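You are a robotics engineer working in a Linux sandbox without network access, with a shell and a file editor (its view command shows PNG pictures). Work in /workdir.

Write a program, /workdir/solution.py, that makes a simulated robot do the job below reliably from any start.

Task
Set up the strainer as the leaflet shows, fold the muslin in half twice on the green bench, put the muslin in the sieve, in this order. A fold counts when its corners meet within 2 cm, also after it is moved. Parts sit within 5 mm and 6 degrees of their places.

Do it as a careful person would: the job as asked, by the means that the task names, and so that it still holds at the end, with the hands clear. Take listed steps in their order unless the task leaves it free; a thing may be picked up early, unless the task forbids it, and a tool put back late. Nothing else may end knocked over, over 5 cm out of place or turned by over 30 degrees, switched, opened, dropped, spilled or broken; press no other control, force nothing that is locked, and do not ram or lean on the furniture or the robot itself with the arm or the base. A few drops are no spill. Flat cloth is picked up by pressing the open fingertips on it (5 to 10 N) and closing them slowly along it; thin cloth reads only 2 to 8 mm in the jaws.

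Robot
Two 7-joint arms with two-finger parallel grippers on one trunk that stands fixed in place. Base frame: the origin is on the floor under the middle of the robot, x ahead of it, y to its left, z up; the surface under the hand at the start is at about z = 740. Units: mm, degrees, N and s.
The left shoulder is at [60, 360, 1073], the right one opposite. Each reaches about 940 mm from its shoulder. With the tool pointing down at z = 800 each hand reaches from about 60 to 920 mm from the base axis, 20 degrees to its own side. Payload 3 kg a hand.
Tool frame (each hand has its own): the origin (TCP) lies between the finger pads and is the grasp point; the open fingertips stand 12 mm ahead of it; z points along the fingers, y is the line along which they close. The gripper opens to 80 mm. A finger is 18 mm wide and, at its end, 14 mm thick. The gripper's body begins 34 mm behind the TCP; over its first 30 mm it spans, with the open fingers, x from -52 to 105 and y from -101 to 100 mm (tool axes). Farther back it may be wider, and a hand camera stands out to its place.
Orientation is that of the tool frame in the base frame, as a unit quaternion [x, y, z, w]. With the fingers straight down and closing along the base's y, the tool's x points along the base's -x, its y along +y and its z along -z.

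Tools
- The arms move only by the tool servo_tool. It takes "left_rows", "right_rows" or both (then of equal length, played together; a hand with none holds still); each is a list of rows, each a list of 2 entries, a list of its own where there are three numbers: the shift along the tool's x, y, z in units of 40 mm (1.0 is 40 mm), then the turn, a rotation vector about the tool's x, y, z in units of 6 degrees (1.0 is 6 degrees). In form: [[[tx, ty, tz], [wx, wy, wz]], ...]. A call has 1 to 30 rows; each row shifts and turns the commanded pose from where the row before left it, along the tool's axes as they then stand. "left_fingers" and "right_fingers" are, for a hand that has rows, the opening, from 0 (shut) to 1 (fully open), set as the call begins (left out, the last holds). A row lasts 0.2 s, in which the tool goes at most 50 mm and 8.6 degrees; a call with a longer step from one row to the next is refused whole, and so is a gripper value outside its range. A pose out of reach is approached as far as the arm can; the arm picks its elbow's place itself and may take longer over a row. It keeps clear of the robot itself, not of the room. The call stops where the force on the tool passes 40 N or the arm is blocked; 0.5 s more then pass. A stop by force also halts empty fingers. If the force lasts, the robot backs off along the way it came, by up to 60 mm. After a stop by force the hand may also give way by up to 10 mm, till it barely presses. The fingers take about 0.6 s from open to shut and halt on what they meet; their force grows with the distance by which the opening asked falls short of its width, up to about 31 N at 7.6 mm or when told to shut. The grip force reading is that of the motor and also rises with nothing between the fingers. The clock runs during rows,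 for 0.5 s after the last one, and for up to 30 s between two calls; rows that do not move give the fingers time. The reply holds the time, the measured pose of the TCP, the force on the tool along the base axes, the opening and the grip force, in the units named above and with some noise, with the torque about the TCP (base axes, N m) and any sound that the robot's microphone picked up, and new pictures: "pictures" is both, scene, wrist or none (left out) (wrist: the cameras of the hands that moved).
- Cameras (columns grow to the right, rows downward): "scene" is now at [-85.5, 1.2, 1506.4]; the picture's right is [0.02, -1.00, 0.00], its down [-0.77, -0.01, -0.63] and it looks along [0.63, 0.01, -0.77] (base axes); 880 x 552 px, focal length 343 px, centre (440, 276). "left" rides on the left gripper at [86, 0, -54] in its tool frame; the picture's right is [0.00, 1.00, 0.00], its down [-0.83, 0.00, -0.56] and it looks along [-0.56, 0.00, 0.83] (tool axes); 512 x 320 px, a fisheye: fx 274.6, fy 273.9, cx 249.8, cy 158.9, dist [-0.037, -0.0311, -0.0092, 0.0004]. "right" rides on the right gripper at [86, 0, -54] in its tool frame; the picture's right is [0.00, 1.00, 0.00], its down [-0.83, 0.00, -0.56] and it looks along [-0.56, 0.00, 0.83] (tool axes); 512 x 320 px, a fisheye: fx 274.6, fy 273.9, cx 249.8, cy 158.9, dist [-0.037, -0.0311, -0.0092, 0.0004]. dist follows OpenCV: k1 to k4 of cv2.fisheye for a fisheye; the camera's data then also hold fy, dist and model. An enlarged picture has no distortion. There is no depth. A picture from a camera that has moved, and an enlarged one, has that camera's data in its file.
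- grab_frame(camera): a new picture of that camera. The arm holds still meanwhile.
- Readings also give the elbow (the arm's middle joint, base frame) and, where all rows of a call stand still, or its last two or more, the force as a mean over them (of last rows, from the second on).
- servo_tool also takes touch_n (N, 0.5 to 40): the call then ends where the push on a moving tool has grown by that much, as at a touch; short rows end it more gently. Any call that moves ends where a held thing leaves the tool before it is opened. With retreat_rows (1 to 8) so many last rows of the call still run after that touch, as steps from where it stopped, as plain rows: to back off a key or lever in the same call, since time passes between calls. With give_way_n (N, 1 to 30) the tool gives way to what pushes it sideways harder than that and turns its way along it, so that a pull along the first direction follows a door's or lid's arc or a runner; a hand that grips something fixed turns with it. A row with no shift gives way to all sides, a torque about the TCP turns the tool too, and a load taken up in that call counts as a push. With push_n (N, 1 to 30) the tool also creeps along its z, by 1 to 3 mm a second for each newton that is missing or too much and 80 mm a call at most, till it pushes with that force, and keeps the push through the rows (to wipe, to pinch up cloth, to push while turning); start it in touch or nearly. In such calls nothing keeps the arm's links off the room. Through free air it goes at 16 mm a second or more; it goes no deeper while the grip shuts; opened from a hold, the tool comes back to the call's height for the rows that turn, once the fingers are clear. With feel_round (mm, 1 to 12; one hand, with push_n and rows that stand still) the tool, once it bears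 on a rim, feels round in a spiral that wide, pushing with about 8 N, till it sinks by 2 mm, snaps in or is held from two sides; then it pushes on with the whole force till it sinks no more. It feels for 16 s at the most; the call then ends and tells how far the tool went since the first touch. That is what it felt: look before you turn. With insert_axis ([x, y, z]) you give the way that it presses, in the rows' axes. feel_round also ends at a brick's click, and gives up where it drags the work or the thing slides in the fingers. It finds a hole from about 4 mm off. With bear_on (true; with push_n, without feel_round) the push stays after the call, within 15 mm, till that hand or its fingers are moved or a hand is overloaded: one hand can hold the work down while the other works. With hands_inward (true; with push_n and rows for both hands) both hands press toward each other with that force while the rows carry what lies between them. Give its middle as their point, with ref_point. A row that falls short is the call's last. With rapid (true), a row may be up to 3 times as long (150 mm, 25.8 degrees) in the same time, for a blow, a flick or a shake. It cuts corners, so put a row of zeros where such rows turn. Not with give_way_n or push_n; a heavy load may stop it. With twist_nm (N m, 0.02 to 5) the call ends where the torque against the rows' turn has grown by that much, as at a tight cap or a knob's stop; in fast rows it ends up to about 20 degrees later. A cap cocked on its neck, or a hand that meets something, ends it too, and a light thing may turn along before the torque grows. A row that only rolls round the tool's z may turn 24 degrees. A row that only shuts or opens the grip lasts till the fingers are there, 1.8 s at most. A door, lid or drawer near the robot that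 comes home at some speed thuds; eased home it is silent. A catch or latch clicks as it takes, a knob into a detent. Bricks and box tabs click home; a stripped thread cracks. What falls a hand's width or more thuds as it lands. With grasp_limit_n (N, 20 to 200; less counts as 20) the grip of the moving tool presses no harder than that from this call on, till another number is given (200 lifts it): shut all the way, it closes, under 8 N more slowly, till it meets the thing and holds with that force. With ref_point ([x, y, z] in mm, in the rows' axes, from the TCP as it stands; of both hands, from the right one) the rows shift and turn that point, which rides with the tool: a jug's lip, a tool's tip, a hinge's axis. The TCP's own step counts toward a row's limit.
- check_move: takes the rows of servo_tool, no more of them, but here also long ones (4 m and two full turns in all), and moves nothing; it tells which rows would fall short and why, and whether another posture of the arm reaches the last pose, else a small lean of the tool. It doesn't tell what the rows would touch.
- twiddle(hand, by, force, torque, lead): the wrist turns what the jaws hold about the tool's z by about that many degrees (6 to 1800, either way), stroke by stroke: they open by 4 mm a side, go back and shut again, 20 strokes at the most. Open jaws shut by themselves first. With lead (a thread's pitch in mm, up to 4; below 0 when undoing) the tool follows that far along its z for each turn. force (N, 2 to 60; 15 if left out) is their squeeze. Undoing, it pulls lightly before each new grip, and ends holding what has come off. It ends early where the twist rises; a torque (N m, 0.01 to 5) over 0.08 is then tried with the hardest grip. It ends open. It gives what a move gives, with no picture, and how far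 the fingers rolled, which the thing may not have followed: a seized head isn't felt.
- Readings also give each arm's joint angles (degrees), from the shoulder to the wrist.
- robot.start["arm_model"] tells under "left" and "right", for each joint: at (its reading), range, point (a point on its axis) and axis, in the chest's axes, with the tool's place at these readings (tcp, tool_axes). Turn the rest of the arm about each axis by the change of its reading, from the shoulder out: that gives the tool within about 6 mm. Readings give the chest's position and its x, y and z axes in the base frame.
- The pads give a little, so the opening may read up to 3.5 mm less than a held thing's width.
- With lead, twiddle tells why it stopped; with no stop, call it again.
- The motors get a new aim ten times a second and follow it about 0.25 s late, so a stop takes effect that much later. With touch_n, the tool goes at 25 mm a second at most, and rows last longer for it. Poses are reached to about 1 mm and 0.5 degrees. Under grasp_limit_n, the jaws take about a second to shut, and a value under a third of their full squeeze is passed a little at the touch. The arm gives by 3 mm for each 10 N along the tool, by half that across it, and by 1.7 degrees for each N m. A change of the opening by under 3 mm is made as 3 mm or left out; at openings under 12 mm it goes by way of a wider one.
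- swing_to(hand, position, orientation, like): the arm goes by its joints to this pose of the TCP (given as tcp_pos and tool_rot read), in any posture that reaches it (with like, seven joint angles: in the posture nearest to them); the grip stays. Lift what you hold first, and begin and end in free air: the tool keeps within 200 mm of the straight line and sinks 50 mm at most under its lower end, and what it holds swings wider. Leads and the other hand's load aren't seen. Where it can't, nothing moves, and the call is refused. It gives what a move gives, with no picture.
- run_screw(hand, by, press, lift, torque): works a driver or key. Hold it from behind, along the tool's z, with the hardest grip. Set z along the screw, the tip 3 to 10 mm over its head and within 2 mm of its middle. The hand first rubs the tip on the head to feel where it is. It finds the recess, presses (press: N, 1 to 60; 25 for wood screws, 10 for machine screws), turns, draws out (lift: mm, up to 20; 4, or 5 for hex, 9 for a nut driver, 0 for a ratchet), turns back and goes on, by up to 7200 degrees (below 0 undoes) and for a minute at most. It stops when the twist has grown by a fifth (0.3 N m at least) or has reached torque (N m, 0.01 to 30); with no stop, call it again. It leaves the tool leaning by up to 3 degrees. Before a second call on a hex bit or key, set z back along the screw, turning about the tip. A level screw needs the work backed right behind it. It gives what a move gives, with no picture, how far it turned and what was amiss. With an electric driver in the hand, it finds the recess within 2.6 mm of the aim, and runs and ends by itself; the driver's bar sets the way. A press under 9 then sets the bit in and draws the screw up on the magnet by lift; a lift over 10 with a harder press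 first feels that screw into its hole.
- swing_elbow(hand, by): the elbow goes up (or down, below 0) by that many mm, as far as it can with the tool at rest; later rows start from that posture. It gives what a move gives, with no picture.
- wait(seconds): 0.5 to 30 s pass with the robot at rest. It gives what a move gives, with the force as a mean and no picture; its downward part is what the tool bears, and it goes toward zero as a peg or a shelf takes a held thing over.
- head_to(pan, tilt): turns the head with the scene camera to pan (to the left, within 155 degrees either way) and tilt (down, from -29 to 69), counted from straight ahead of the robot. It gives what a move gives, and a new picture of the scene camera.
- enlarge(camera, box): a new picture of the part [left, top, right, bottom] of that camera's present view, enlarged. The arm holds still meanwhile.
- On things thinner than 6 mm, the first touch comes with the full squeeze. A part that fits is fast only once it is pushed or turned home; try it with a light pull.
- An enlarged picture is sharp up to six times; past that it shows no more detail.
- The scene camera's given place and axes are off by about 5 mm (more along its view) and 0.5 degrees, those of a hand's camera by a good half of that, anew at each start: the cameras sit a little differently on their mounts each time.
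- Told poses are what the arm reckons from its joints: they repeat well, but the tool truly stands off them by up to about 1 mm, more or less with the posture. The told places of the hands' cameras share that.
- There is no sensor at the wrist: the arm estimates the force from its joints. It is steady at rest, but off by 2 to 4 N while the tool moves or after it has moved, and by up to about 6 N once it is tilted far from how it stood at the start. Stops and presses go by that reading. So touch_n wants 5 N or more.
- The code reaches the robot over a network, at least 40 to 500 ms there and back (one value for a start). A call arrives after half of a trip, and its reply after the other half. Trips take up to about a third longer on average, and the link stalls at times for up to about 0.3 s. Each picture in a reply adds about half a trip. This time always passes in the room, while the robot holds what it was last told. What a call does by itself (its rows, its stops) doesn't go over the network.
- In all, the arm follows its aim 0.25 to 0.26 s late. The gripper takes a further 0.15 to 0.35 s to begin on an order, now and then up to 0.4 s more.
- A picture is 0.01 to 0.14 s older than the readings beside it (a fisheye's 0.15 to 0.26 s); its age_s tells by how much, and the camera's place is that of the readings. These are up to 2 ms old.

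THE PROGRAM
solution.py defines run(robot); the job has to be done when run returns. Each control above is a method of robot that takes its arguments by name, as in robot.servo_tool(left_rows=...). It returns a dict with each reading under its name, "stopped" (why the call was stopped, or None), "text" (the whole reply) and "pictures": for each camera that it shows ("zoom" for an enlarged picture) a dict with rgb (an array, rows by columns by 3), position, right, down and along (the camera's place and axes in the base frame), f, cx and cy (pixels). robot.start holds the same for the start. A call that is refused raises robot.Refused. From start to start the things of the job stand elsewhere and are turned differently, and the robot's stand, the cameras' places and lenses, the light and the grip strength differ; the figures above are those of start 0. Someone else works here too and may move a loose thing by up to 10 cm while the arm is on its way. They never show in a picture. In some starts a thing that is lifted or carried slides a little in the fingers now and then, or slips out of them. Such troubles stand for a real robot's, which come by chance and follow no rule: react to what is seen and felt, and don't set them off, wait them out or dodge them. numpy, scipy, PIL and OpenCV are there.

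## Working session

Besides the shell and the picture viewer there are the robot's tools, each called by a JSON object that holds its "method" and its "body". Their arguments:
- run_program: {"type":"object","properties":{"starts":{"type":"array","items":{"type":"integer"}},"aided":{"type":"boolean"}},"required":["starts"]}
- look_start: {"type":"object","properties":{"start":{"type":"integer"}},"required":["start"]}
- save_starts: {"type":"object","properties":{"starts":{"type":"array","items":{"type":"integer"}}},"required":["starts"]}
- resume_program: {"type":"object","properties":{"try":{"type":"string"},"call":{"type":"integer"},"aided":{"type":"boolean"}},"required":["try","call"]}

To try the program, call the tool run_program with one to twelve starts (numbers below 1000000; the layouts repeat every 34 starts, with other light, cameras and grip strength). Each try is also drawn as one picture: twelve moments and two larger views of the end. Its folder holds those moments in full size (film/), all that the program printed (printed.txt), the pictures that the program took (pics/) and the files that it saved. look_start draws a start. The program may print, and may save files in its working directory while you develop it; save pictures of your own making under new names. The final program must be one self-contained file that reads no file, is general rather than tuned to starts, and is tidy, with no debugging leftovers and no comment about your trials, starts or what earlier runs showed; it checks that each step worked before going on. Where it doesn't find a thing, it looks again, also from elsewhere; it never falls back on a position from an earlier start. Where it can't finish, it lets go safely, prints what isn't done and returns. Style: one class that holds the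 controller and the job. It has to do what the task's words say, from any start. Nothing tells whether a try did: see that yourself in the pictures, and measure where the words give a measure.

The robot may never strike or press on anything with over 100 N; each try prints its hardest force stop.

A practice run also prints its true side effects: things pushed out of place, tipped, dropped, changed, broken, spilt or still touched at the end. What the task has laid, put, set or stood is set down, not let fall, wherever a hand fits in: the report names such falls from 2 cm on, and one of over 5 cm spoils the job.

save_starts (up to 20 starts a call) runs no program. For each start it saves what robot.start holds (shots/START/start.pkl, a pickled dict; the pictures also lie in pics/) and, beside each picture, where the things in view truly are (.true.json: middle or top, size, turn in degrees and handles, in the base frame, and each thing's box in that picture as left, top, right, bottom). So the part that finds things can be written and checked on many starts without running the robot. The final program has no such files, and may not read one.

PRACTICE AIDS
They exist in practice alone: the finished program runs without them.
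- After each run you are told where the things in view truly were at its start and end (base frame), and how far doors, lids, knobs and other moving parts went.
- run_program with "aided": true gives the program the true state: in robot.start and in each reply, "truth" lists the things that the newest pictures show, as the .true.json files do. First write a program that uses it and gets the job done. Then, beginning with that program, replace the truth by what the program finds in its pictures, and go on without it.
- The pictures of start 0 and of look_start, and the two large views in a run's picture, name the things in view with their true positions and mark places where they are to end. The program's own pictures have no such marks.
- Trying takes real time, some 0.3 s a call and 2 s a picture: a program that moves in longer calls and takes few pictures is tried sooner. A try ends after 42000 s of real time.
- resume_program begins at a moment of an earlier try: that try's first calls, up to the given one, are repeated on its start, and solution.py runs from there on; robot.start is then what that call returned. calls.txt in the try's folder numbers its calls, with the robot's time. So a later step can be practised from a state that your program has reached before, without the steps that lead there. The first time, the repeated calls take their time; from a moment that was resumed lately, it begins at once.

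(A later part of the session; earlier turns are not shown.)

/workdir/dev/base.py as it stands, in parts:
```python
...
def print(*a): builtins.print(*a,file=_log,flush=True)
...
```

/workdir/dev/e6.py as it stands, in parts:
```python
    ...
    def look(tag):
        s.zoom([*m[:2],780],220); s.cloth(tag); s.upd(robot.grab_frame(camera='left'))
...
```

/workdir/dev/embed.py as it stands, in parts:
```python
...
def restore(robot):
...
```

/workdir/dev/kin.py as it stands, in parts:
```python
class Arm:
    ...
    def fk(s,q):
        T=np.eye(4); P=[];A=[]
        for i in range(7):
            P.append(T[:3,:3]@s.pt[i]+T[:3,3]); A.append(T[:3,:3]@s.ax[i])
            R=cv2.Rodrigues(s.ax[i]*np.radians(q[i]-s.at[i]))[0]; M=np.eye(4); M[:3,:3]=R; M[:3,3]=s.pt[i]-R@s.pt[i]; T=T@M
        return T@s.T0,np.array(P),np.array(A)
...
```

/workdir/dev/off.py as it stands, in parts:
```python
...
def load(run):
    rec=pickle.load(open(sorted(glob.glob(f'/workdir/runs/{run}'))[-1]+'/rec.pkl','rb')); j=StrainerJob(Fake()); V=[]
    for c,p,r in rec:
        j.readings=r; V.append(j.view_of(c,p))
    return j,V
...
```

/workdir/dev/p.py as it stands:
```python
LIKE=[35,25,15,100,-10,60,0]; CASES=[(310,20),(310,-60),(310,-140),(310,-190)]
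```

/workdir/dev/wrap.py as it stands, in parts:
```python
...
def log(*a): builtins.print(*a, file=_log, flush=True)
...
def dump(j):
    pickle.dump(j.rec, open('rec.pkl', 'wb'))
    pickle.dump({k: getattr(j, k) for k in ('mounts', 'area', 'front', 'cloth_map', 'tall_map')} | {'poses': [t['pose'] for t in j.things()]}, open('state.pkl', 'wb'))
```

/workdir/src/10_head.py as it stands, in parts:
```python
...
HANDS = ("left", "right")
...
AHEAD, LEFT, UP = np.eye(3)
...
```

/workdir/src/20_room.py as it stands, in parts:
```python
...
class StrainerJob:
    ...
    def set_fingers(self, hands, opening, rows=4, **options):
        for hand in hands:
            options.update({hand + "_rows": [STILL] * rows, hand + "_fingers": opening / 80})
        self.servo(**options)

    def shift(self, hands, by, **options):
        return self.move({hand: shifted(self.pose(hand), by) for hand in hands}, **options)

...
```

```bash
cd /workdir; cat src/15_cloth_vision.py; cat src/30_strainer.py
```

```text
def cloth_region(view, grid, allowed, seed, front=0.0):
    """The cells joined to the seed that look like it.

    Paper and plastic are bluer than muslin; the floor before the bench's front is darker.
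    """
    logs = np.log(cv2.GaussianBlur(rgb_at(view, grid), (0, 0), 0.8) + 4)
    blueness = logs[..., 2] - logs[..., 0]
    near = np.linalg.norm(grid - grid[seed], axis=2) < 50
    pale = allowed & (colours_at(view, grid) != GREEN)
    pale &= (grid[..., 0] > front) | (logs[..., 0] > np.median(logs[near & pale, 0]) - 0.3)
    paper = ndimage.binary_opening(pale & (blueness > np.median(blueness[near & pale]) + 0.05), iterations=3)
    pieces, _ = ndimage.label(ndimage.binary_opening(pale & ~paper, iterations=2))
    return ndimage.binary_fill_holes((pieces == pieces[seed]) & (pieces > 0))


def four_corners(points):
    """The largest quadrilateral among the points: near left, near right, far right, far left."""
    hull = points[cv2.convexHull(np.float32(points[:, :2]), returnPoints=False)[:, 0]]
    chords = hull[None] - hull[:, None]
    areas = np.cross(chords[:, :, None], chords[:, None])[..., 2]
    i, j = np.unravel_index(np.ptp(areas, axis=2).argmax(), areas.shape[:2])
    corners = hull[[i, areas[i, j].argmin(), j, areas[i, j].argmax()]]
    return max((np.roll(corners, k, 0) for k in range(4)), key=lambda corners: (corners * SQUARE).sum())


def sticking_out(points, corners):
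    """How far the points reach beyond the quadrilateral."""
    outward = np.cross(unit(np.roll(corners, -1, 0) - corners), UP)
    return ((points[:, None] - corners) * outward).sum(2).max()


def oblong(middle, size, yaw=0.0):
    return place(frame(level(middle), turn(UP * yaw)), SQUARE * [*size, 0])


def yaw_of(corners, size=(1, 1)):
    """The turn of the oblong of this size that fits the corners best."""
    model = SQUARE * [*size, 0]
    return bearing([(model * corners).sum(), np.cross(model, corners)[:, 2].sum()])


def misshape(corners, size):
    """How far the corners lie from those of an oblong of this size."""
    return np.linalg.norm(corners - oblong(corners.mean(0), size, yaw_of(corners, size)), axis=1).max()

    # ------------------------------------------------------------ setting up the strainer

    def seats(self, shape):
        """Where parts of this shape belong on the tub; x runs along the bearers."""
        if shape is SIEVE:
            return [self.tub["pose"] @ frame([0, 0, NOTCH_FLOOR + BAR])]
        return [self.tub["pose"] @ frame([0, y, NOTCH_FLOOR + BAR / 2]) for y in NOTCHES]

    def effort(self, hand, tool):
        """How awkward a grip is for the arm; one that has been tried before counts as worse."""
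        tips = fingertips(30)
        repeats = sum(np.allclose(place(tool, tips), place(tried, tips), atol=10) for tried in self.grips_tried)
        return abs(wrist_turn(hand, tool)) / 200 + stretch_of(hand, tool) / 400 + 4 * repeats ** 2

    def takings(self, thing, pose, hard, soft):
        """The ways in which a hand can get at a part that lies at this pose."""
        shape = thing["shape"]
        tips = fingertips(shape["width"] + 14)
        for hand, same, grip in product(HANDS, symmetries(shape), shape["grips"]):
            tool = pose @ same @ grip["come"]
            if (tool[2, 2] < -0.45 and in_reach(hand, tool) and headroom(hard, place(tool, BODY)) > 3
                    and headroom(hard, place(tool, tips)) > 0):
                on_cloth = headroom(soft, place(tool, tips)) < 0
                yield dict(grip, hand=hand, same=same, thing=thing, tool=tool,
                           cost=grip["cost"] + 4 * on_cloth + self.effort(hand, tool))

    def tippings(self, thing, pose, heights, limit=HOPELESS):
        """The ways to stand a toppled bearer up where it lies, best first."""
        plans = []
        if thing["shape"] is TOPPLED and pose[2, 2] > 0.995 and pose[2, 3] < TOPPLED["rest"] + 3:
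            for hand, same, side in product(HANDS, symmetries(TOPPLED), (1, -1)):
                path = [pose @ same @ tool for tool in tipping(side)[::8]]
                if all(in_reach(hand, tool) and headroom(heights, place(tool, np.vstack([BODY, fingertips(32)]))) > -1
                       for tool in path):
                    room = min(span(wrist(tool), shoulder(arm)) for tool in path for arm in HANDS)
                    cost = self.effort(hand, path[0]) + max(350 - room, 0) / 10
                    plans.append({"hand": hand, "same": same, "thing": thing, "side": side, "cost": cost,
                                  "come": tipping(side)[0], "tool": path[0], "end": path[-1]})
        return cheapest(plans, limit)

    def fittings(self, takings):
        """Of these ways to take a part, those after which the same hand can seat it, best first."""
        plans = []
        for taking in takings:
            hand, shape = taking["hand"], taking["thing"]["shape"]
            if not taking["exact"] or taking["cost"] > HOPELESS:
                continue
            taken = [bearer for bearer in self.bearers if shape is BEARER and "seat" in bearer]
            free = [seat for seat in self.seats(shape) if all(off_by(b, seat) > 20 for b in taken)]
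            seat = max(free, key=lambda seat: span(seat[:3, 3], (0, 0)))
            for goal in (seat, seat @ frame(0, turn(UP * 180))):
                tool = leaned_in(hand, goal @ taking["hold"], 5, REACH)
                if in_reach(hand, tool, REACH + 10):
                    cost = (taking["cost"] + abs(wrist_turn(hand, tool)) / 200 + stretch_of(hand, tool) / 200
                            + 20 * self.tall_map[map_cells(place(tool, BODY))].mean() ** 0.3)
                    plans.append(dict(taking, cost=cost, end=tool, seat=relative(self.tub["pose"], goal)))
        return cheapest(plans)

    def relays(self, thing):
        """Ways to bring a part to a near free spot where one hand can stand it up, or take and seat it."""
        shape, pose = thing["shape"], thing["pose"]
        hard, soft = self.heights(4, thing, cloth=False), self.heights(16, thing)
        roomy = self.heights(16, thing, cloth=False)
        takings = cheapest(self.takings(thing, pose, hard, soft))
        points = ground_grid(self.area[0] + 40, self.area[1] - 140, 25, shape["rest"]).reshape(-1, 3)
        points = sorted(points if takings else [], key=lambda point: span(point, pose[:3, 3]))
        for point, yaw in product(points, (90, 0)):
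            spot = frame(point, turn(UP * yaw))
            foot = place(spot, shape["underside"])
            if headroom(soft, foot) < -1 or (foot[:, :2] < self.area[0] + 20).any():
                continue
            easy = (taking for taking in self.takings(thing, spot, roomy, soft)
                    if taking["cost"] < EASY and in_reach(taking["hand"], taking["tool"], REACH - 20))
            if not (self.tippings(thing, spot, soft, EASY) if shape is TOPPLED else self.fittings(easy)):
                continue
            plans = []
            for taking, same in product(takings, symmetries(shape)):
                hand, tool = taking["hand"], spot @ same @ taking["hold"]
                if in_reach(hand, tool) and headroom(roomy, place(tool, BODY)) > 3:
                    turned = abs(wrist_turn(hand, tool) - wrist_turn(hand, taking["tool"]))
                    plans.append(dict(taking, cost=taking["cost"] + turned / 100, end=tool, spot=spot @ same))
            yield from cheapest(plans)

    def options(self, loose):
        """Lists of plans for the loose parts, the most direct first; what lies on the tub goes first."""
        loose = [thing for thing in loose if thing["pose"][2, 3] > thing["shape"]["rest"] + 12
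                 or span(thing["pose"][:3, 3], self.tub["pose"][:3, 3]) < 100] or loose
        yield self.fittings(taking for thing in loose for taking in self.takings(
            thing, thing["pose"], self.heights(4, thing, cloth=False), self.heights(16, thing)))
        for thing in loose:
            yield self.tippings(thing, thing["pose"], self.heights(4, thing))
        yield from map(self.relays, loose)

    def first_feasible(self, plans):
        for plan in islice(plans, 25):
            tool, end = plan["tool"], plan["end"]
            stations = [shifted(tool, UP * 130), tool @ frame([0, 0, -38]), tool,
                        shifted(tool, UP * 100), shifted(end, UP * 100), end]
            if self.can_follow(plan["hand"], stations):
                return plan
        return None

    def see_again(self, hand, thing):
        """The part's pose as this hand's camera shows it, unless it has been moved meanwhile."""
        seen, view = dict(thing), self.look(hand)
        fit([view], [seen], self.things(thing))
        likeness = seen["match"] * filled(view, seen, self.things(thing) + view["hand"])
        if likeness < 0.6 or span(seen["pose"][:3, 3], thing["pose"][:3, 3]) > 8:
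            thing["lost"] = True
            raise RuntimeError(f"the {thing['shape']['name']} is not where it was seen")
        return seen["pose"]

    def reach_for(self, plan):
        """Look at the part once more from above and bring the open fingers round it."""
        self.grips_tried.append(plan["tool"])
        hand, thing = plan["hand"], plan["thing"]
        shape = thing["shape"]
        thing["pose"] = thing["pose"] @ plan["same"]
        self.park([other for other in HANDS if other != hand])
        self.travel({hand: shifted(thing["pose"] @ plan["come"], UP * 130)}, opening=60, settle=2)
        thing["pose"] = self.see_again(hand, thing)
        tool = thing["pose"] @ plan["come"]
        self.move({hand: tool @ frame([0, 0, -38])}, opening=shape["width"] + 14, step=30, settle=1)
        self.see_again(hand, thing)
        if self.move({hand: tool}, touch_n=9):
            raise RuntimeError(f"the hand met something on its way to the {shape['name']}")

    def tip_up(self, plan):
        hand, thing = plan["hand"], plan["thing"]
        self.reach_for(plan)
        self.set_fingers([hand], 0)
        thing["lost"] = True
        try:
            self.move({hand: [thing["pose"] @ tool for tool in tipping(plan["side"])]}, settle=1)
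        finally:
            self.release(hand, BAR)

    def take(self, plan):
        """Grip the part and draw it clear."""
        hand, thing = plan["hand"], plan["thing"]
        self.reach_for(plan)
        shape, tool = thing["shape"], self.pose(hand)
        held = np.linalg.inv(plan["hold"])
        held[[0, 2], 3] = relative(tool, thing["pose"])[[0, 2], 3]
        thing.pop("seat", None)
        self.load = dict(plan, origin=thing["pose"], held=held, bias=np.eye(4))
        if plan["roll"]:
            self.set_fingers([hand], shape["width"] + 2)
            self.shift([hand], UP * 1.5)
        self.set_fingers([hand], 0)
        self.see_load()
        bias = relative(self.load["held"], held)
        if shape is BEARER and np.abs(bias[:3, 3]).max() < 4:
            self.load.update(held=held, bias=bias)
        foot = place(thing["pose"], shape["underside"])
        if ndimage.binary_dilation(self.cloth_map, iterations=6)[map_cells(foot)].any():
            cloth = ground_grid(MAP_LOW, MAP_HIGH, MAP_CELL)[self.cloth_map].mean(0)
            away = unit(level(tool[:3, 1] * (tool[:3, 1] @ (thing["pose"][:3, 3] - cloth)), 0))
            hard = self.heights(4, thing, cloth=False)
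            points = np.vstack([foot, place(tool, BODY), place(tool, fingertips(shape["width"]))])
            slide = UP * 4
            while span(slide, (0, 0)) < 50 and headroom(hard, points + slide + 10 * away) > 0:
                slide = slide + 10 * away
            self.move({hand: [shifted(tool, UP * 4), shifted(tool, slide)]}, step=12)
        self.shift([hand], UP * 25, step=15)

    def feel_load(self):
        hand, thing = self.load["hand"], self.load["thing"]
        if abs(self.opening(hand) - thing["shape"]["width"]) > 4:
            raise RuntimeError(f"the {thing['shape']['name']} is not square in the jaws")
        thing["pose"] = self.pose(hand) @ self.load["held"]

    def see_load(self, with_tub=False):
        """Measure how the part sits in the jaws, and where the tub is if enough of it shows.

        The bias is what this close view got wrong when the part had just been gripped.
        """
        self.feel_load()
        hand, thing = self.load["hand"], self.load["thing"]
        seen, tub = part(thing["shape"], thing["pose"] @ np.linalg.inv(self.load["bias"]), HELD), dict(self.tub)
        views = [self.look(hand)]
        if thing["shape"] is SIEVE or not self.load["exact"]:
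            views.append(self.zoom_on(thing["pose"][:3, 3], 190))
        fit(views, [seen, tub], self.things(thing, self.tub))
        if seen["match"] < 0.3:
            raise RuntimeError(f"the {thing['shape']['name']} is not seen in the jaws")
        if with_tub and thing["shape"] is SIEVE:
            rest_at(BENCH + self.load["seat"][2, 3], views, seen, self.things(thing))
        thing["pose"] = seen["pose"] @ self.load["bias"]
        self.load["held"] = relative(self.pose(hand), thing["pose"])
        if with_tub and tub["match"] > 0.4:
            self.tub["pose"] = tub["pose"]
        elif with_tub and tub["sighted"] > 25:
            raise RuntimeError("the tub is not where it was seen")

    def tool_for(self, goal, above):
        """The tool's pose that holds the load this far above a goal."""
        tool = shifted(goal, UP * above) @ np.linalg.inv(self.load["held"])
        return leaned_in(self.load["hand"], tool, 5, REACH)

    def carry(self, goal, above):
        hand, thing = self.load["hand"], self.load["thing"]
        load = place(self.load["held"], thing["shape"]["underside"])
        path = self.route(hand, self.tool_for(goal, above), self.heights(12, thing), load, margin=22)
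        self.move({hand: path}, settle=2)

    def release(self, hand, width):
        self.set_fingers([hand], width + 14)
        self.load = None
        clear = self.pose(hand) @ frame([0, 0, -40])
        self.move({hand: [clear, leaned_in(hand, shifted(clear, UP * 100))]}, step=30, settle=2)

    def set_down(self, goal):
        hand, thing = self.load["hand"], self.load["thing"]
        self.carry(goal, 25)
        self.see_load()
        self.move({hand: [self.tool_for(goal, 25), self.tool_for(goal, 8)]}, step=15)
        self.move({hand: self.tool_for(goal, -3)}, touch_n=6, step=3)
        thing["pose"] = goal
        self.release(hand, thing["shape"]["width"])

    def lower_onto(self, goal):
        """Line the load up just over its seat and lower it till it touches."""
        hand = self.load["hand"]
        hover = self.tool_for(goal, 22)
        ends = place(self.load["held"], [(-120, 0, 0), (120, 0, 0)])
        for _ in range(3):
            self.move({hand: hover}, step=15)
            if np.abs(place(hover, ends) - place(self.pose(hand), ends))[:, :2].max() < 0.7:
                break
        path = [self.tool_for(goal, z) for z in (18, 15, 12, 11, 10, 9, 8, 7, 6, 4, 2, 0.5, -0.5)]
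        if self.move({hand: path}, touch_n=5, settle=1):
            self.set_fingers([hand], 0, rows=1)

    def rub_in(self, goal, size):
        """Slide the load to and fro under a light push, then let it drop home and grip it again."""
        hand, width = self.load["hand"], self.load["thing"]["shape"]["width"]
        off = relative(goal, self.load["thing"]["pose"])
        square = goal @ np.linalg.inv(frame(level(off[:3, 3], 0), turn(UP * bearing(off[:3, 0]))))
        middle = square @ relative(goal, self.pose(hand))
        path = [shifted(middle, goal[:3, :3] @ [0.8 * size * np.sin(phase), size * np.sin(2 * phase), 0])
                for phase in np.linspace(0, 2 * np.pi, 25)]
        self.move({hand: path}, push_n=5)
        self.set_fingers([hand], width + 4, rows=2)
        self.set_fingers([hand], 0, rows=3)

    def seat(self):
        hand, thing, seat = self.load["hand"], self.load["thing"], self.load["seat"]
        self.carry(self.tub["pose"] @ seat, 45)
        self.see_load(with_tub=True)
        self.lower_onto(self.tub["pose"] @ seat)
        for size in (2.0, 2.6, 3.4, 4.5):
            self.see_load(with_tub=True)
            goal = self.tub["pose"] @ seat
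            if thing["shape"] is SIEVE and off_by(thing, goal) > size:
                self.lower_onto(goal)
            elif off_by(thing, goal) > 5:
                self.rub_in(goal, size)
            else:
                break
        self.release(hand, thing["shape"]["width"])
        self.confirm_seat(hand, thing, seat)

    def confirm_seat(self, hand, thing, seat):
        """Look from above, from the side and from the head whether the part sits on its seat."""
        views, tool = [self.look(hand)], self.pose(hand)
        aside = level(tool[:3, 1], 0) * np.copysign(120, tool[:3, 1] @ (PARKED[hand] - tool)[:3, 3])
        self.travel({hand: leaned_in(hand, shifted(tool, aside + UP * 40))}, settle=2)
        views.append(self.look(hand))
        self.park()
        views.append(self.zoom_on(self.tub["pose"][:3, 3], 190))
        seen = part(thing["shape"], thing["pose"], FREE)
        fit(views, [seen, self.tub], self.things(thing, self.tub))
        rest_at(BENCH + seat[2, 3], views, seen, self.things(thing))
        thing["pose"] = seen["pose"]
        if seen["match"] > 0.55 and off_by(thing, self.tub["pose"] @ seat) < thing["shape"]["play"]:
            thing["seat"] = seat

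    def build_step(self):
        """Make the next move toward the finished strainer. Tells whether it already stands."""
        self.survey()
        loose = [bearer for bearer in self.bearers if "seat" not in bearer]
        if not loose and "seat" in self.sieve:
            return True
        covers = [other for thing in loose for other in self.things(self.tub, thing) if lies_under(thing, other)]
        if loose and span(self.sieve["pose"][:3, 3], self.tub["pose"][:3, 3]) < 200:
            covers = [self.sieve]
        if covers:
            options = [self.relays(max(covers, key=lambda thing: thing["pose"][2, 3]))]
        else:
            options = self.options(loose or [self.sieve])
        plan = next(filter(None, map(self.first_feasible, options)), None)
        if plan is None:
            raise RuntimeError("no hand can get at the next part")
        if "side" in plan:
            self.tip_up(plan)
        elif "seat" in plan:
            self.take(plan)
            self.seat()
        else:
            self.take(plan)
            self.set_down(plan["spot"])
        return False
```

```bash
cd /workdir; cat dev/b.sh dev/wrap.py dev/full.py dev/r3.py dev/sum.sh dev/lg.sh dev/embed.py; ls runs | tail -30; ls dev
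```

```text
#!/bin/bash
# build: b.sh [dev parts...]; no argument = clean program
cd /workdir; cat src/*.py > build.py; cp build.py solution.py
if [ $# -gt 0 ]; then cat dev/wrap.py >> solution.py; for p in "$@"; do cat dev/$p.py >> solution.py; done; fi
python3 -m py_compile solution.py
python3 dev/lint.py


# ======== development wrapper ========
import builtins, pickle, time, traceback
np.set_printoptions(precision=1, suppress=True, linewidth=200)
_log = open('log.txt', 'a')
def log(*a): builtins.print(*a, file=_log, flush=True)
def desc(t):
    P = t['pose']; e = Rotation.from_matrix(P[:3, :3]).as_euler('ZYX', degrees=True)
    return f"{P[:3,3]} {e} m{t['match']:.2f}"
def trace(j, save=True):
    """log the job's steps"""
    j.rec = []
    def hook(name, before=None, after=None):
        f = getattr(j, name)
        def g(*a, **k):
            if before: before(*a, **k)
            r = f(*a, **k)
            if after: after(r, *a, **k)
            return r
        setattr(j, name, g)
    j.hook = hook; j.calls = 0; j.truth = []
    class R:
        Refused = j.robot.Refused
        def __init__(s, r): s.r = r; s.start = r.start
        def __getattr__(s, n):
            def f(**k):
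                j.calls += 1; r = getattr(s.r, n)(**k)
                if r.get('truth') and r.get('pictures'): j.truth = r['truth']['things'] if isinstance(r['truth'], dict) else r['truth']
                if r.get('stopped') and 'asked' not in r['stopped']: L('STOP', r['stopped'][:120])
                for key in r:
                    if not any(x in key for x in ('tcp_pos','tool_rot','ft_','opening','grip_force','joint','elbow','chest','head','truth','pictures','text','stopped','time_s','mean force','taken','stops so far','times;','allow a turn','every row','hardest press','would fall')): L('EXTRA', key, r[key])
                return r
            return f
    j.robot = R(j.robot)
    def L(*a): log(f"[{j.calls} {j.readings['time_s']:.0f}s]", *a)
    j.L = L
    globals()['print'] = lambda *a: L('PRINT', *a)
    if save: hook('view_of', before=lambda c, p: j.rec.append((c, p, dict({k: v for k, v in j.readings.items() if k not in ('pictures', 'arm_model')}, call=j.calls, truth=j.truth))))
    hook('calibrate', after=lambda r, v: L('mounts', {k: m.round(2).tolist() for k, m in j.mounts.items()}, desc(j.tub)))
    hook('survey', after=lambda r: L('survey', *[f"{t['pose'][:3,3].round().astype(int)}{t['match']:.2f}" for t in j.things()]))
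    hook('take', before=lambda p: L('take', p['hand'][0], p['thing']['shape']['name'], *p['thing']['pose'][:3, 3].round().astype(int), 'g', int(p['hold'][0, 3]), round(turn_vector(relative(p['hold'], p['come']))[0]), p['spot'][:2, 3] if 'spot' in p else ''))
    hook('tip_up', before=lambda p: L('tip up', p['hand'], p['tool'][:3, 3], p['side']))
    hook('hunt', before=lambda v, s: L('hunt', *[x.round() for x in s]), after=lambda r, *a: L('  found', *[('TOPPLED ' if t['shape'] is TOPPLED else '') + desc(t) for t in [j.sieve, j.bearers[-1]]]))
    def held(r, *a, **k):
        D = j.load['held'] @ j.load['hold']
        if np.abs(D[:3, 3]).max() > 3.5 or np.abs(turn_vector(D)).max() > 3 or j.load['thing']['match'] < .6: L('  held', D[:3, 3], turn_vector(D))
    hook('see_load', after=held)
    hook('rub_in', before=lambda g, s: L('  rub', s, relative(g, j.load['thing']['pose'])[:3, 3], turn_vector(relative(g, j.load['thing']['pose']))))
    hook('confirm_seat', after=lambda r, h, t, s: (t.get('seat') is None or off_by(t, j.tub['pose'] @ s)>3) and L('  seated' if t.get('seat') is not None else '  NOT seated', desc(dict(t, pose=relative(j.tub['pose'] @ s, t['pose'])))))
    ms=misshape
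    def ins(*a): globals()['misshape']=lambda c,s:(L('inspect',round(ms(c,s))),ms(c,s))[1]
    hook('inspect',before=ins)
    def cl(r):
        m = [t for t in j.truth if t['name'] == 'muslin' and 'own_corners' in t]
        I = lambda v: str(np.round(v).astype(int).tolist()).replace(' ', '')
        L('cloth', I(r[:, :2]), f"a{j.cloth['area'] / CLOTH ** 2:.2f} m{min(misshape(r,s) for s in (OPEN,STRIP,PACKET)):.0f} s{sticking_out(j.cloth['points'],r):.0f}", 'T ' + I(np.array(m[0]['own_corners']) - [0, 0, 740]) if m else '')
    hook('see_cloth', after=cl)
    hook('lay_in_sieve', before=lambda r: L('  overhang', round(j.overhang(r[1]))))
    hook('feel_front', after=lambda r: L('front', j.front, j.area[0, 0]))
    hook('feel_cloth', before=lambda hs, *a, **k: L('  jaws', [j.opening(h) for h in hs], *([np.round(j.readings['right_elbow'])] if j.readings['right_elbow'][0] < -50 else [])))
def dump(j):
    pickle.dump(j.rec, open('rec.pkl', 'wb'))
    pickle.dump({k: getattr(j, k) for k in ('mounts', 'area', 'front', 'cloth_map', 'tall_map')} | {'poses': [t['pose'] for t in j.things()]}, open('state.pkl', 'wb'))
def run(robot):
    j=StrainerJob(robot); trace(j)
    try:
        j.run(); j.zoom_on(j.sieve['pose'][:3,3],170); j.L('END')
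    except Exception: log(*[l for l in traceback.format_exc().splitlines() if "^" not in l][-3:])
    finally: dump(j)
def run(robot):
    j=restore(robot)
    try:
        j.repeat(j.muslin_step,20); j.repeat(j.inspect,1); j.park(); j.zoom_on(j.sieve['pose'][:3,3],170); j.L('END')
    except Exception: log(*[l for l in traceback.format_exc().splitlines() if "^" not in l][-3:])
    finally: dump(j)
#!/bin/bash
/workdir/dev/lg.sh "$1" " take |  rub 2.0|STOP| a0.[5-9][0-9] m|front|END|held|jaws .[345]\.[0-9]\]|jaws .2.[0-4](, 2.[0-6])?\]|overhang 2|inspect .$|inspect 1.$|is done" | sed -E 's/cloth \S+/cloth/'
#!/bin/bash
# lg.sh [run prefix] [grep -v pattern]
cd /workdir; p=${1:-$(ls runs | tail -1 | cut -c1-3)}
for d in runs/$p*; do echo "== $d"; grep -Ev "survey|mounts${2:+|$2}" $d/log.txt | uniq -f2 | awk "NR<25" | sed -E "s,; the commanded pose.*,,; s,found .[^]]*. .[^]]*. m[0-9.]*,found," | cut -c1-150; done
import sys,glob,base64,zlib,pickle
run=sorted(glob.glob(f'/workdir/runs/{sys.argv[1]}'))[-1]
b=base64.b85encode(zlib.compress(open(run+'/'+(sys.argv[2] if len(sys.argv)>2 else 'state')+'.pkl','rb').read())).decode()
open('/workdir/dev/st.py','w').write(f'''
import base64,zlib
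def restore(robot):
    st=pickle.loads(zlib.decompress(base64.b85decode({b!r})))
    if 'arm_model' not in robot.start: robot.start['arm_model']={pickle.load(open('/workdir/shots/0/start.pkl','rb'))['arm_model']!r}
    j=StrainerJob(robot); trace(j)
    for k in ('mounts','area','front','cloth_map','tall_map'): setattr(j,k,st[k])
    P=st['poses']; j.tub=part(TUB,P[0]); j.sieve=part(SIEVE,P[1]); j.bearers=[part(BEARER,p) for p in P[2:]]
    for t in j.things(j.tub):
        if t['pose'][2,3]>800: t['seat']=relative(P[0],t['pose'])
    j.overview=j.look('scene'); return j
''')
083_start206
083_start207
084_start208
084_start214
084_start215
084_start218
084_start240
084_start241
085_start214
086_start214
087_start214
088_start214
089_start214
090_start219
090_start220
090_start221
090_start222
090_start224
090_start226
091_start223
091_start227
091_start228
091_start229
091_start230
091_start231
092_start219
093_start219
094_start219
095_start220
096_start229
b.sh
base.py
calls.py
col.py
e1.py
e10.py
e11.py
e12.py
e13.py
e14.py
e15.py
e16.py
e17.py
e18.py
e2.py
e3.py
e4.py
e5.py
e6.py
e7.py
e8.py
e9.py
ed.py
embed.py
full.py
ht.py
kin.py
last.py
lg.sh
lint.py
list.py
mk.sh
mont.py
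off.py
p.py
pk.py
q.py
r1.py
r2.py
r3.py
r4.py
r5.py
r6.py
r7.py
r8.py
r9.py
rs.py
sheet.py
src_bak1
src_bak2
st.py
sum.sh
sv.py
t1.py
t2.py
t3.py
t4.py
t5.py
t6.py
t7.py
t8.py
tops.py
wrap.py
x1.py
x2.py
x3.py
```

```bash
cd /workdir; ls runs/096_start229 runs/096_start229/film | head -50; cat runs/096_start229/log.txt | cut -c1-220; head -c 3000 runs/096_start229/printed.txt; cat dev/kin.py | head -60
```

```text
runs/096_start229:
calls.txt
film.png
log.txt
printed.txt
rec.pkl
solution.py
state.pkl
[3 307s] survey [ 542 -351  740]0.98 [ 542 -351  823]0.00 [ 542 -351  814]0.00 [ 560 -278  814]0.00 [ 524 -424  814]0.00
[4 307s] cloth [[325,100],[414,-206],[722,-123],[632,183]] a0.98 m6 s11 T [[325,103,1],[413,-206,1],[725,-124,1],[636,185,1]]
[7 317s] EXTRA left hand out of reach, approached as far as the arm can row 1
[12 323s] EXTRA the left forearm leant on something, up to 16 N 
[13 328s] EXTRA the left forearm leant on something, up to 30 N 
[16 339s] survey [ 542 -351  740]0.97 [ 542 -351  823]0.00 [ 542 -351  814]0.00 [ 560 -278  814]0.00 [ 524 -424  814]0.00
[17 339s] cloth [[303,224],[296,-88],[615,-106],[616,213]] a0.96 m9 s11 T [[302,225,1],[298,-92,1],[620,-106,1],[618,217,1]]
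[26 362s]   jaws [2.3, 2.3]
[34 392s] survey [ 542 -351  740]0.98 [ 542 -351  823]0.00 [ 542 -351  814]0.00 [ 560 -278  814]0.00 [ 524 -424  814]0.00
[35 392s] cloth [[254,146],[234,-10],[560,-12],[568,146]] a0.49 m11 s11 T [[235,-11,-8],[242,-11,0],[563,-12,2],[554,-10,1]]
[56 426s]   jaws [2.3]
[57 432s]   jaws [2.3]
[62 448s] survey [ 542 -351  740]0.98 [ 542 -351  823]0.00 [ 542 -351  814]0.00 [ 560 -278  814]0.00 [ 524 -424  814]0.00
[63 448s] cloth [[426,143],[417,-12],[566,-12],[567,143]] a0.23 m12 s14 T [[566,-14,3],[564,-11,2],[562,-12,1],[554,-10,1]]
[73 474s] survey [ 542 -351  740]0.98 [ 542 -351  823]0.00 [ 542 -351  814]0.00 [ 560 -278  814]0.00 [ 524 -424  814]0.00
[74 474s] cloth [[255,51],[230,-100],[387,-118],[416,24]] a0.25 m10 s11 T [[232,-105,-3],[235,-103,-3],[234,-101,-4],[237,-93,-4]]
[74 474s]   overhang 26
[95 509s]   jaws [5.1]
[96 514s]   jaws [3.1]
[99 524s]   jaws [3.1]
[108 552s] inspect 10
[111 560s] survey [ 542 -351  740]0.98 [ 542 -351  823]0.00 [ 542 -351  814]0.00 [ 560 -278  814]0.00 [ 524 -424  814]0.00
[112 560s] END
class Arm:
    def __init__(s,m,chest=(0,0,1073)):
        s.at=np.array(m['at']); s.rng=np.array(m['range']); s.pt=np.array(m['point'])+chest; s.ax=np.array(m['axis']); s.ax/=np.linalg.norm(s.ax,axis=1)[:,None]
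        s.T0=np.eye(4); s.T0[:3,:3]=np.array(m['tool_axes']).T; s.T0[:3,3]=np.array(m['tcp'])+chest
    def fk(s,q):
        T=np.eye(4); P=[];A=[]
        for i in range(7):
            P.append(T[:3,:3]@s.pt[i]+T[:3,3]); A.append(T[:3,:3]@s.ax[i])
            R=cv2.Rodrigues(s.ax[i]*np.radians(q[i]-s.at[i]))[0]; M=np.eye(4); M[:3,:3]=R; M[:3,3]=s.pt[i]-R@s.pt[i]; T=T@M
        return T@s.T0,np.array(P),np.array(A)
    def ik(s,G,q,it=60,like=None):
        q=np.array(q,float); like=q.copy() if like is None else np.array(like,float)
        for k in range(it):
            T,P,A=s.fk(q); e=np.r_[(G[:3,3]-T[:3,3])/300,Rot.from_matrix(G[:3,:3]@T[:3,:3].T).as_rotvec()]
            if np.linalg.norm(e)<1e-3 and k>8: return q
            J=np.vstack([np.cross(A,T[:3,3]-P).T/300,A.T]); Ji=J.T@np.linalg.inv(J@J.T+1e-3*np.eye(6))
            m=25; push=np.radians(np.clip(s.rng[:,0]+m-q,0,None)-np.clip(q-s.rng[:,1]+m,0,None)+.1*(like-q))*.5
            d=Ji@e+((np.eye(7)-Ji@J)@push if k<it-15 else 0); d*=min(1,.4/np.abs(d).max()); q=np.clip(q+np.degrees(d),*s.rng.T)
        return Nonels: cannot access 'runs/096_start229/film': No such file or directory
```

```bash
cd /workdir; head -20 runs/096_start229/calls.txt | cut -c1-200; python3 - <<'E'
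import pickle,numpy as np
rec=pickle.load(open('runs/096_start229/rec.pkl','rb'))
for c,p,r in rec[:8]:
    print(c,r['call'],[ (k,np.round(r[k]).tolist()) for k in r if any(x in k for x in('tcp_pos','joint','elbow'))])
m=pickle.load(open('shots/0/start.pkl','rb'))['arm_model']
print(m['left'])
E
```

```text
1 3.6 s servo_tool
2 4.0 s grab_frame
3 4.8 s enlarge
4 11.6 s servo_tool
5 12.0 s grab_frame
6 12.7 s grab_frame
7 17.3 s servo_tool
8 17.7 s grab_frame
9 18.5 s grab_frame
10 23.1 s servo_tool
11 23.5 s grab_frame
12 24.2 s grab_frame
13 30.9 s servo_tool
14 31.4 s enlarge
15 32.7 s check_move
16 38.1 s servo_tool
17 38.7 s grab_frame
18 40.8 s servo_tool
19 41.3 s grab_frame
20 44.0 s servo_tool
scene 1 [('left_tcp_pos', [299.0, 639.0, 1122.0]), ('left_joint angles', [-65.0, -35.0, 13.0, 144.0, 8.0, 71.0, -77.0]), ('left_elbow', [27.0, 246.0, 1377.0]), ('right_tcp_pos', [297.0, -639.0, 1122.0]), ('right_joint angles', [-31.0, -36.0, -16.0, 144.0, -10.0, 71.0, -60.0]), ('right_elbow', [-57.0, -317.0, 1375.0])]
scene 3 [('left_tcp_pos', [299.0, 639.0, 1122.0]), ('left_joint angles', [-65.0, -35.0, 13.0, 144.0, 8.0, 71.0, -77.0]), ('left_elbow', [27.0, 246.0, 1377.0]), ('right_tcp_pos', [300.0, -641.0, 1120.0]), ('right_joint angles', [-30.0, -35.0, -16.0, 144.0, -10.0, 71.0, -61.0]), ('right_elbow', [-53.0, -321.0, 1377.0]), ("right joints allow a turn about the tool's z of", [250.0, -200.0])]
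scene 4 [('left_tcp_pos', [299.0, 639.0, 1122.0]), ('left_joint angles', [-65.0, -35.0, 13.0, 144.0, 8.0, 71.0, -77.0]), ('left_elbow', [27.0, 246.0, 1377.0]), ('right_tcp_pos', [300.0, -641.0, 1120.0]), ('right_joint angles', [-30.0, -35.0, -16.0, 144.0, -10.0, 71.0, -61.0]), ('right_elbow', [-53.0, -321.0, 1377.0]), ("right joints allow a turn about the tool's z of", [250.0, -200.0])]
left 8 [('left_tcp_pos', [344.0, 90.0, 777.0]), ('left_joint angles', [-98.0, -20.0, 152.0, 152.0, 46.0, 13.0, -50.0]), ('left_elbow', [124.0, 190.0, 1344.0]), ('right_tcp_pos', [461.0, -116.0, 776.0]), ('right_joint angles', [2.0, 27.0, 28.0, 136.0, -58.0, 33.0, 20.0]), ('right_elbow', [269.0, -314.0, 1320.0]), ("right joints allow a turn about the tool's z of", [130.0, -230.0]), ("left joints allow a turn about the tool's z of", [170.0, -190.0])]
right 9 [('left_tcp_pos', [344.0, 90.0, 777.0]), ('left_joint angles', [-98.0, -20.0, 152.0, 152.0, 46.0, 13.0, -50.0]), ('left_elbow', [124.0, 190.0, 1344.0]), ('right_tcp_pos', [461.0, -116.0, 776.0]), ('right_joint angles', [2.0, 27.0, 28.0, 136.0, -58.0, 33.0, 20.0]), ('right_elbow', [269.0, -314.0, 1320.0]), ("right joints allow a turn about the tool's z of", [130.0, -230.0]), ("left joints allow a turn about the tool's z of", [170.0, -190.0])]
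scene 16 [('left_tcp_pos', [300.0, 640.0, 1120.0]), ('left_joint angles', [-49.0, -34.0, -0.0, 144.0, 0.0, 70.0, -69.0]), ('left_elbow', [-11.0, 277.0, 1381.0]), ('right_tcp_pos', [300.0, -640.0, 1120.0]), ('right_joint angles', [-28.0, -36.0, -18.0, 144.0, -11.0, 72.0, -59.0]), ('right_elbow', [-59.0, -327.0, 1375.0]), ("right joints allow a turn about the tool's z of", [250.0, -200.0]), ("left joints allow a turn about the tool's z of", [200.0, -250.0])]
scene 17 [('left_tcp_pos', [300.0, 640.0, 1120.0]), ('left_joint angles', [-49.0, -34.0, -0.0, 144.0, 0.0, 70.0, -69.0]), ('left_elbow', [-11.0, 277.0, 1381.0]), ('right_tcp_pos', [300.0, -640.0, 1120.0]), ('right_joint angles', [-28.0, -36.0, -18.0, 144.0, -11.0, 72.0, -59.0]), ('right_elbow', [-59.0, -327.0, 1375.0]), ("right joints allow a turn about the tool's z of", [250.0, -200.0]), ("left joints allow a turn about the tool's z of", [200.0, -250.0])]
left 21 [('left_tcp_pos', [609.0, 52.0, 777.0]), ('left_joint angles', [3.0, 44.0, 27.0, 106.0, -32.0, 37.0, -133.0]), ('left_elbow', [331.0, 308.0, 1248.0]), ('right_tcp_pos', [328.0, 64.0, 777.0]), ('right_joint angles', [30.0, 29.0, 24.0, 134.0, -31.0, 22.0, 82.0]), ('right_elbow', [234.0, -223.0, 1313.0]), ("right joints allow a turn about the tool's z of", [100.0, -310.0]), ("left joints allow a turn about the tool's z of", [90.0, -300.0])]
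{'at': [21.64, -0.32, 7.0, 119.41, -0.04, 60.87, 28.61], 'range': [[-164.0, 164.0], [-99.0, 99.0], [-164.0, 164.0], [6.0, 174.0], [-164.0, 164.0], [-33.0, 179.0], [-209.0, 119.0]], 'point': [[60.0, 360.0, 0.0], [60.0, 360.0, 0.0], [58.4, 360.7, 316.0], [130.8, 321.1, 316.5], [460.5, 141.1, 201.8], [460.5, 141.1, 201.8], [537.8, 98.9, 94.9]], 'axis': [[0.0, 0.0, -1.0], [0.3688, 0.9295, 0.0], [0.0052, -0.0021, -1.0], [0.4794, 0.8776, 0.0007], [-0.767, 0.4186, 0.4863], [0.4797, 0.8774, 0.0012], [-0.0011, -0.0008, 1.0]], 'slides': [False, False, False, False, False, False, False], 'tcp': [537.9, 99.0, -5.1], 'tool_axes': [[-1.0, 0.0009, -0.0011], [0.0009, 1.0, 0.0008], [0.0011, 0.0008, -1.0]]}
```

View /workdir/runs/096_start229/film.png

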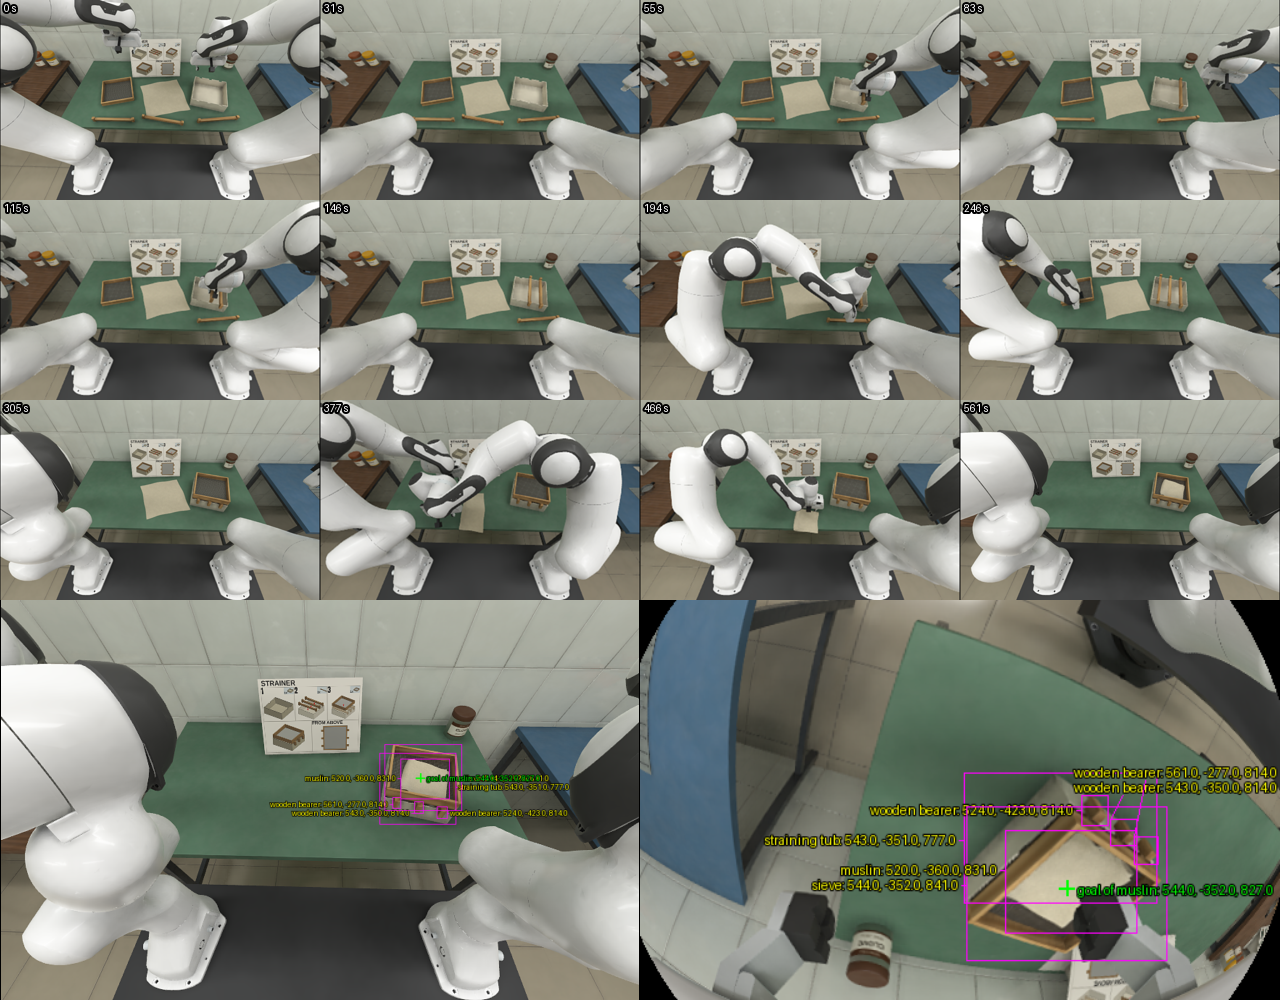

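```bash
cd /workdir; cat > /tmp/k1.py <<'E'
import pickle,numpy as np,cv2
from scipy.spatial.transform import Rotation as Rot
exec(open('/workdir/dev/kin.py').read())
np.set_printoptions(precision=0,suppress=True,linewidth=200)
m=pickle.load(open('/workdir/shots/0/start.pkl','rb'))['arm_model']
A={h:Arm(m[h]) for h in m}
def show(h,q):
    T,P,ax=A[h].fk(np.array(q,float)); print(h,q); print(np.vstack([P,T[:3,3]])); print('tool z',T[:3,2]*100,'x',T[:3,0]*100); return np.vstack([P,T[:3,3]])
if __name__=='__main__':
    a=show('left',[-98,-20,152,152,46,13,-50]); b=show('right',[2,27,28,136,-58,33,20])
    def seg(P): return np.vstack([np.linspace(P[i],P[i+1],20) for i in range(len(P)-1)])
    d=np.linalg.norm(seg(a)[:,None]-seg(b)[None],axis=2); i,j=np.unravel_index(d.argmin(),d.shape); print(d.min(),seg(a)[i],seg(b)[j])
E
python3 /tmp/k1.py; sed -n 150,170p runs/096_start229/calls.txt; python3 - <<'E'
import pickle,numpy as np
rec=pickle.load(open('/workdir/runs/096_start229/rec.pkl','rb'))
print(rec[3][2].keys())
E
```

```text
left [-98, -20, 152, 152, 46, 13, -50]
[[  60.  360. 1073.]
 [  60.  360. 1073.]
 [  75.  253. 1370.]
 [ 123.  191. 1345.]
 [ 255.  101.  986.]
 [ 255.  101.  986.]
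 [ 343.   83.  881.]
 [ 344.   82.  781.]]
tool z [   1.   -2. -100.] x [-49.  87.  -2.]
right [2, 27, 28, 136, -58, 33, 20]
[[  60. -360. 1073.]
 [  60. -360. 1073.]
 [ 203. -355. 1355.]
 [ 267. -314. 1321.]
 [ 419. -156.  996.]
 [ 419. -156.  996.]
 [ 449.  -95.  875.]
 [ 462. -118.  778.]]
tool z [ 13. -23. -96.] x [-50. -85.  13.]
207.15087109246605 [343.  83. 870.] [449. -95. 875.]
150 303.6 s servo_tool
151 304.0 s enlarge
152 304.6 s grab_frame
153 306.6 s servo_tool
154 307.1 s enlarge
155 308.3 s enlarge
156 315.4 s servo_tool
157 317.1 s servo_tool
158 318.8 s swing_elbow
159 319.2 s grab_frame
160 319.9 s grab_frame
161 321.4 s servo_tool
162 323.1 s servo_tool
163 327.7 s servo_tool
164 331.1 s servo_tool
165 336.2 s servo_tool
166 338.7 s swing_to
167 339.2 s enlarge
168 340.2 s enlarge
169 346.4 s servo_tool
170 350.2 s servo_tool
dict_keys(['stopped', 'text', 'time_s', 'left_tcp_pos', 'left_tool_rot', 'left_ft_force', 'left_ft_torque', 'left_opening', 'left_grip_force', 'left_joint angles', 'left_elbow', 'right_tcp_pos', 'right_tool_rot', 'right_ft_force', 'right_ft_torque', 'right_opening', 'right_grip_force', 'right_joint angles', 'right_elbow', 'chest position', 'chest axes', 'head pan, tilt', '1.36 times; it has an f, cx and cy of its own', 'truth', "right joints allow a turn about the tool's z of", "left joints allow a turn about the tool's z of", 'left hand out of reach, approached as far as the arm can', 'call'])
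```

```bash
cd /workdir; grep -n -i -B3 -A3 "leant" runs/083_start206/log.txt | cut -c1-200; grep -l leant runs/*/log.txt; python3 dev/embed.py 096_start229; cat > dev/x4.py <<'E'
def run(robot):
    j=restore(robot)
    def show(t): log(t,j.readings['text'][-1500:].replace('\n',' | '))
    try:
        j.look('scene'); j.look('left'); j.look('right')
        j.set_fingers(HANDS,0,push_n=5); show('both')
        j.look('scene')
        j.shift(['right'],UP*60); j.shift(['right'],[60,-100,0])
        j.set_fingers(['left'],0,push_n=5); show('left')
        j.look('scene')
    except Exception: log(*[l for l in traceback.format_exc().splitlines() if "^" not in l][-3:])
    finally: dump(j)
E
dev/b.sh st x4; cat dev/calls.py
```

```text
32-[227 367s] survey [ 615 -384  740]0.87 [ 615 -384  823]0.96 [ 592 -455  814]0.96 [ 615 -384  814]0.95 [ 638 -312  814]0.98
33-[228 367s] cloth [[398,79],[428,-238],[746,-215],[718,103]] a0.98 m5 s11 
34-[235 378s] STOP stopped in row 5 (left hand): the arm was blocked (forearm on the other arm); the commanded pose is now the measured one
35:[235 378s] EXTRA the left forearm leant on something, up to 45 N 
36-[235 378s] EXTRA hardest press of base, trunk or arm so far 44 N
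37-[235 380s] PRINT Setback: stopped in row 5 (left hand): the arm was blocked (forearm on the other arm); the commanded pose is now the measured one
38:[236 380s] EXTRA the right forearm leant on something, up to 5 N 
39-[236 380s] EXTRA hardest press of base, trunk or arm so far 44 N
40-[237 382s] EXTRA hardest press of base, trunk or arm so far 44 N
41-[238 386s] survey [ 615 -384  740]0.97 [ 615 -384  823]0.96 [ 592 -455  814]0.96 [ 615 -384  814]0.95 [ 638 -312  814]0.98
runs/073_start190/log.txt
runs/083_start206/log.txt
runs/096_start229/log.txt
"""calls.py cols width run:call,call ... : pictures by call number"""
import sys,pickle,glob,cv2,numpy as np
cols=int(sys.argv[1]); W=int(sys.argv[2]); H=int(W*.627); ims=[]
for a in sys.argv[3:]:
    run,cs=a.split(':'); rec=pickle.load(open(sorted(glob.glob(f'/workdir/runs/*{run}'))[-1]+'/rec.pkl','rb'))
    for c in cs.split(','):
        lo,hi=(c.split('-')*2)[:2]
        for cam,p,r in rec:
            if int(lo)<=r['call']<=int(hi):
                im=np.ascontiguousarray(p['rgb'][...,::-1]); k=min(W/im.shape[1],H/im.shape[0]); im=cv2.resize(im,None,fx=k,fy=k,interpolation=cv2.INTER_AREA)
                o=np.zeros((H,W,3),np.uint8); o[:im.shape[0],:im.shape[1]]=im[:H,:W]; cv2.putText(o,f"{run[-3:]}:{r['call']} {cam}",(4,16),0,.5,(0,255,255),1); ims.append(o)
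while len(ims)%cols: ims.append(ims[0]*0)
cv2.imwrite('/workdir/view/a.png',np.vstack([np.hstack(ims[i:i+cols]) for i in range(0,len(ims),cols)])); print(len(ims))
```

{"method": "resume_program", "body": {"try": "096_start229", "call": 161}}

```text
start 229: the program ran to its end; ended at 332 s after 10 calls; force stops 0; side effects: strain tub is still touched; muslin is still touched; picture: runs/097_start229/film.png
truly, at the start (base frame, mm): straining tub middle [542.0, -351.0, 777.0], turned 166.0 degrees; wooden bearer middle [310.0, 322.0, 759.0], turned -89.0 degrees; wooden bearer middle [316.0, -5.0, 759.0], turned -99.0 degrees; wooden bearer middle [329.0, -376.0, 759.0], turned -83.0 degrees; sieve middle [570.0, 354.0, 758.0], turned -76.0 degrees; muslin middle [530.0, -12.0, 741.0], its own corners [[343.0, 101.0, 771.0], [413.0, -206.0, 741.0], [725.0, -124.0, 741.0], [636.0, 185.0, 741.0]], 100% lying open; green bench top [620.0, 0.0, 740.0], turned -90.0 degrees; sieve top [570.0, 354.0, 744.0], turned -76.0 degrees; leaflet middle [850.0, 62.0, 873.0], turned -87.0 degrees
truly, at the end (base frame, mm): straining tub middle [545.0, -360.0, 777.0], turned 165.0 degrees; wooden bearer middle [545.0, -359.0, 814.0], turned 165.0 degrees; wooden bearer middle [526.0, -431.0, 814.0], turned 165.0 degrees; wooden bearer middle [565.0, -288.0, 814.0], turned -14.0 degrees; sieve middle [547.0, -362.0, 841.0], turned 165.0 degrees; muslin middle [530.0, -12.0, 740.0], its own corners [[325.0, 103.0, 740.0], [413.0, -206.0, 741.0], [725.0, -124.0, 741.0], [636.0, 185.0, 741.0]], 100% lying open; green bench top [620.0, 0.0, 740.0], turned -90.0 degrees; sieve top [547.0, -362.0, 827.0], turned 165.0 degrees; leaflet middle [850.0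, 62.0, 873.0], turned -87.0 degrees
```

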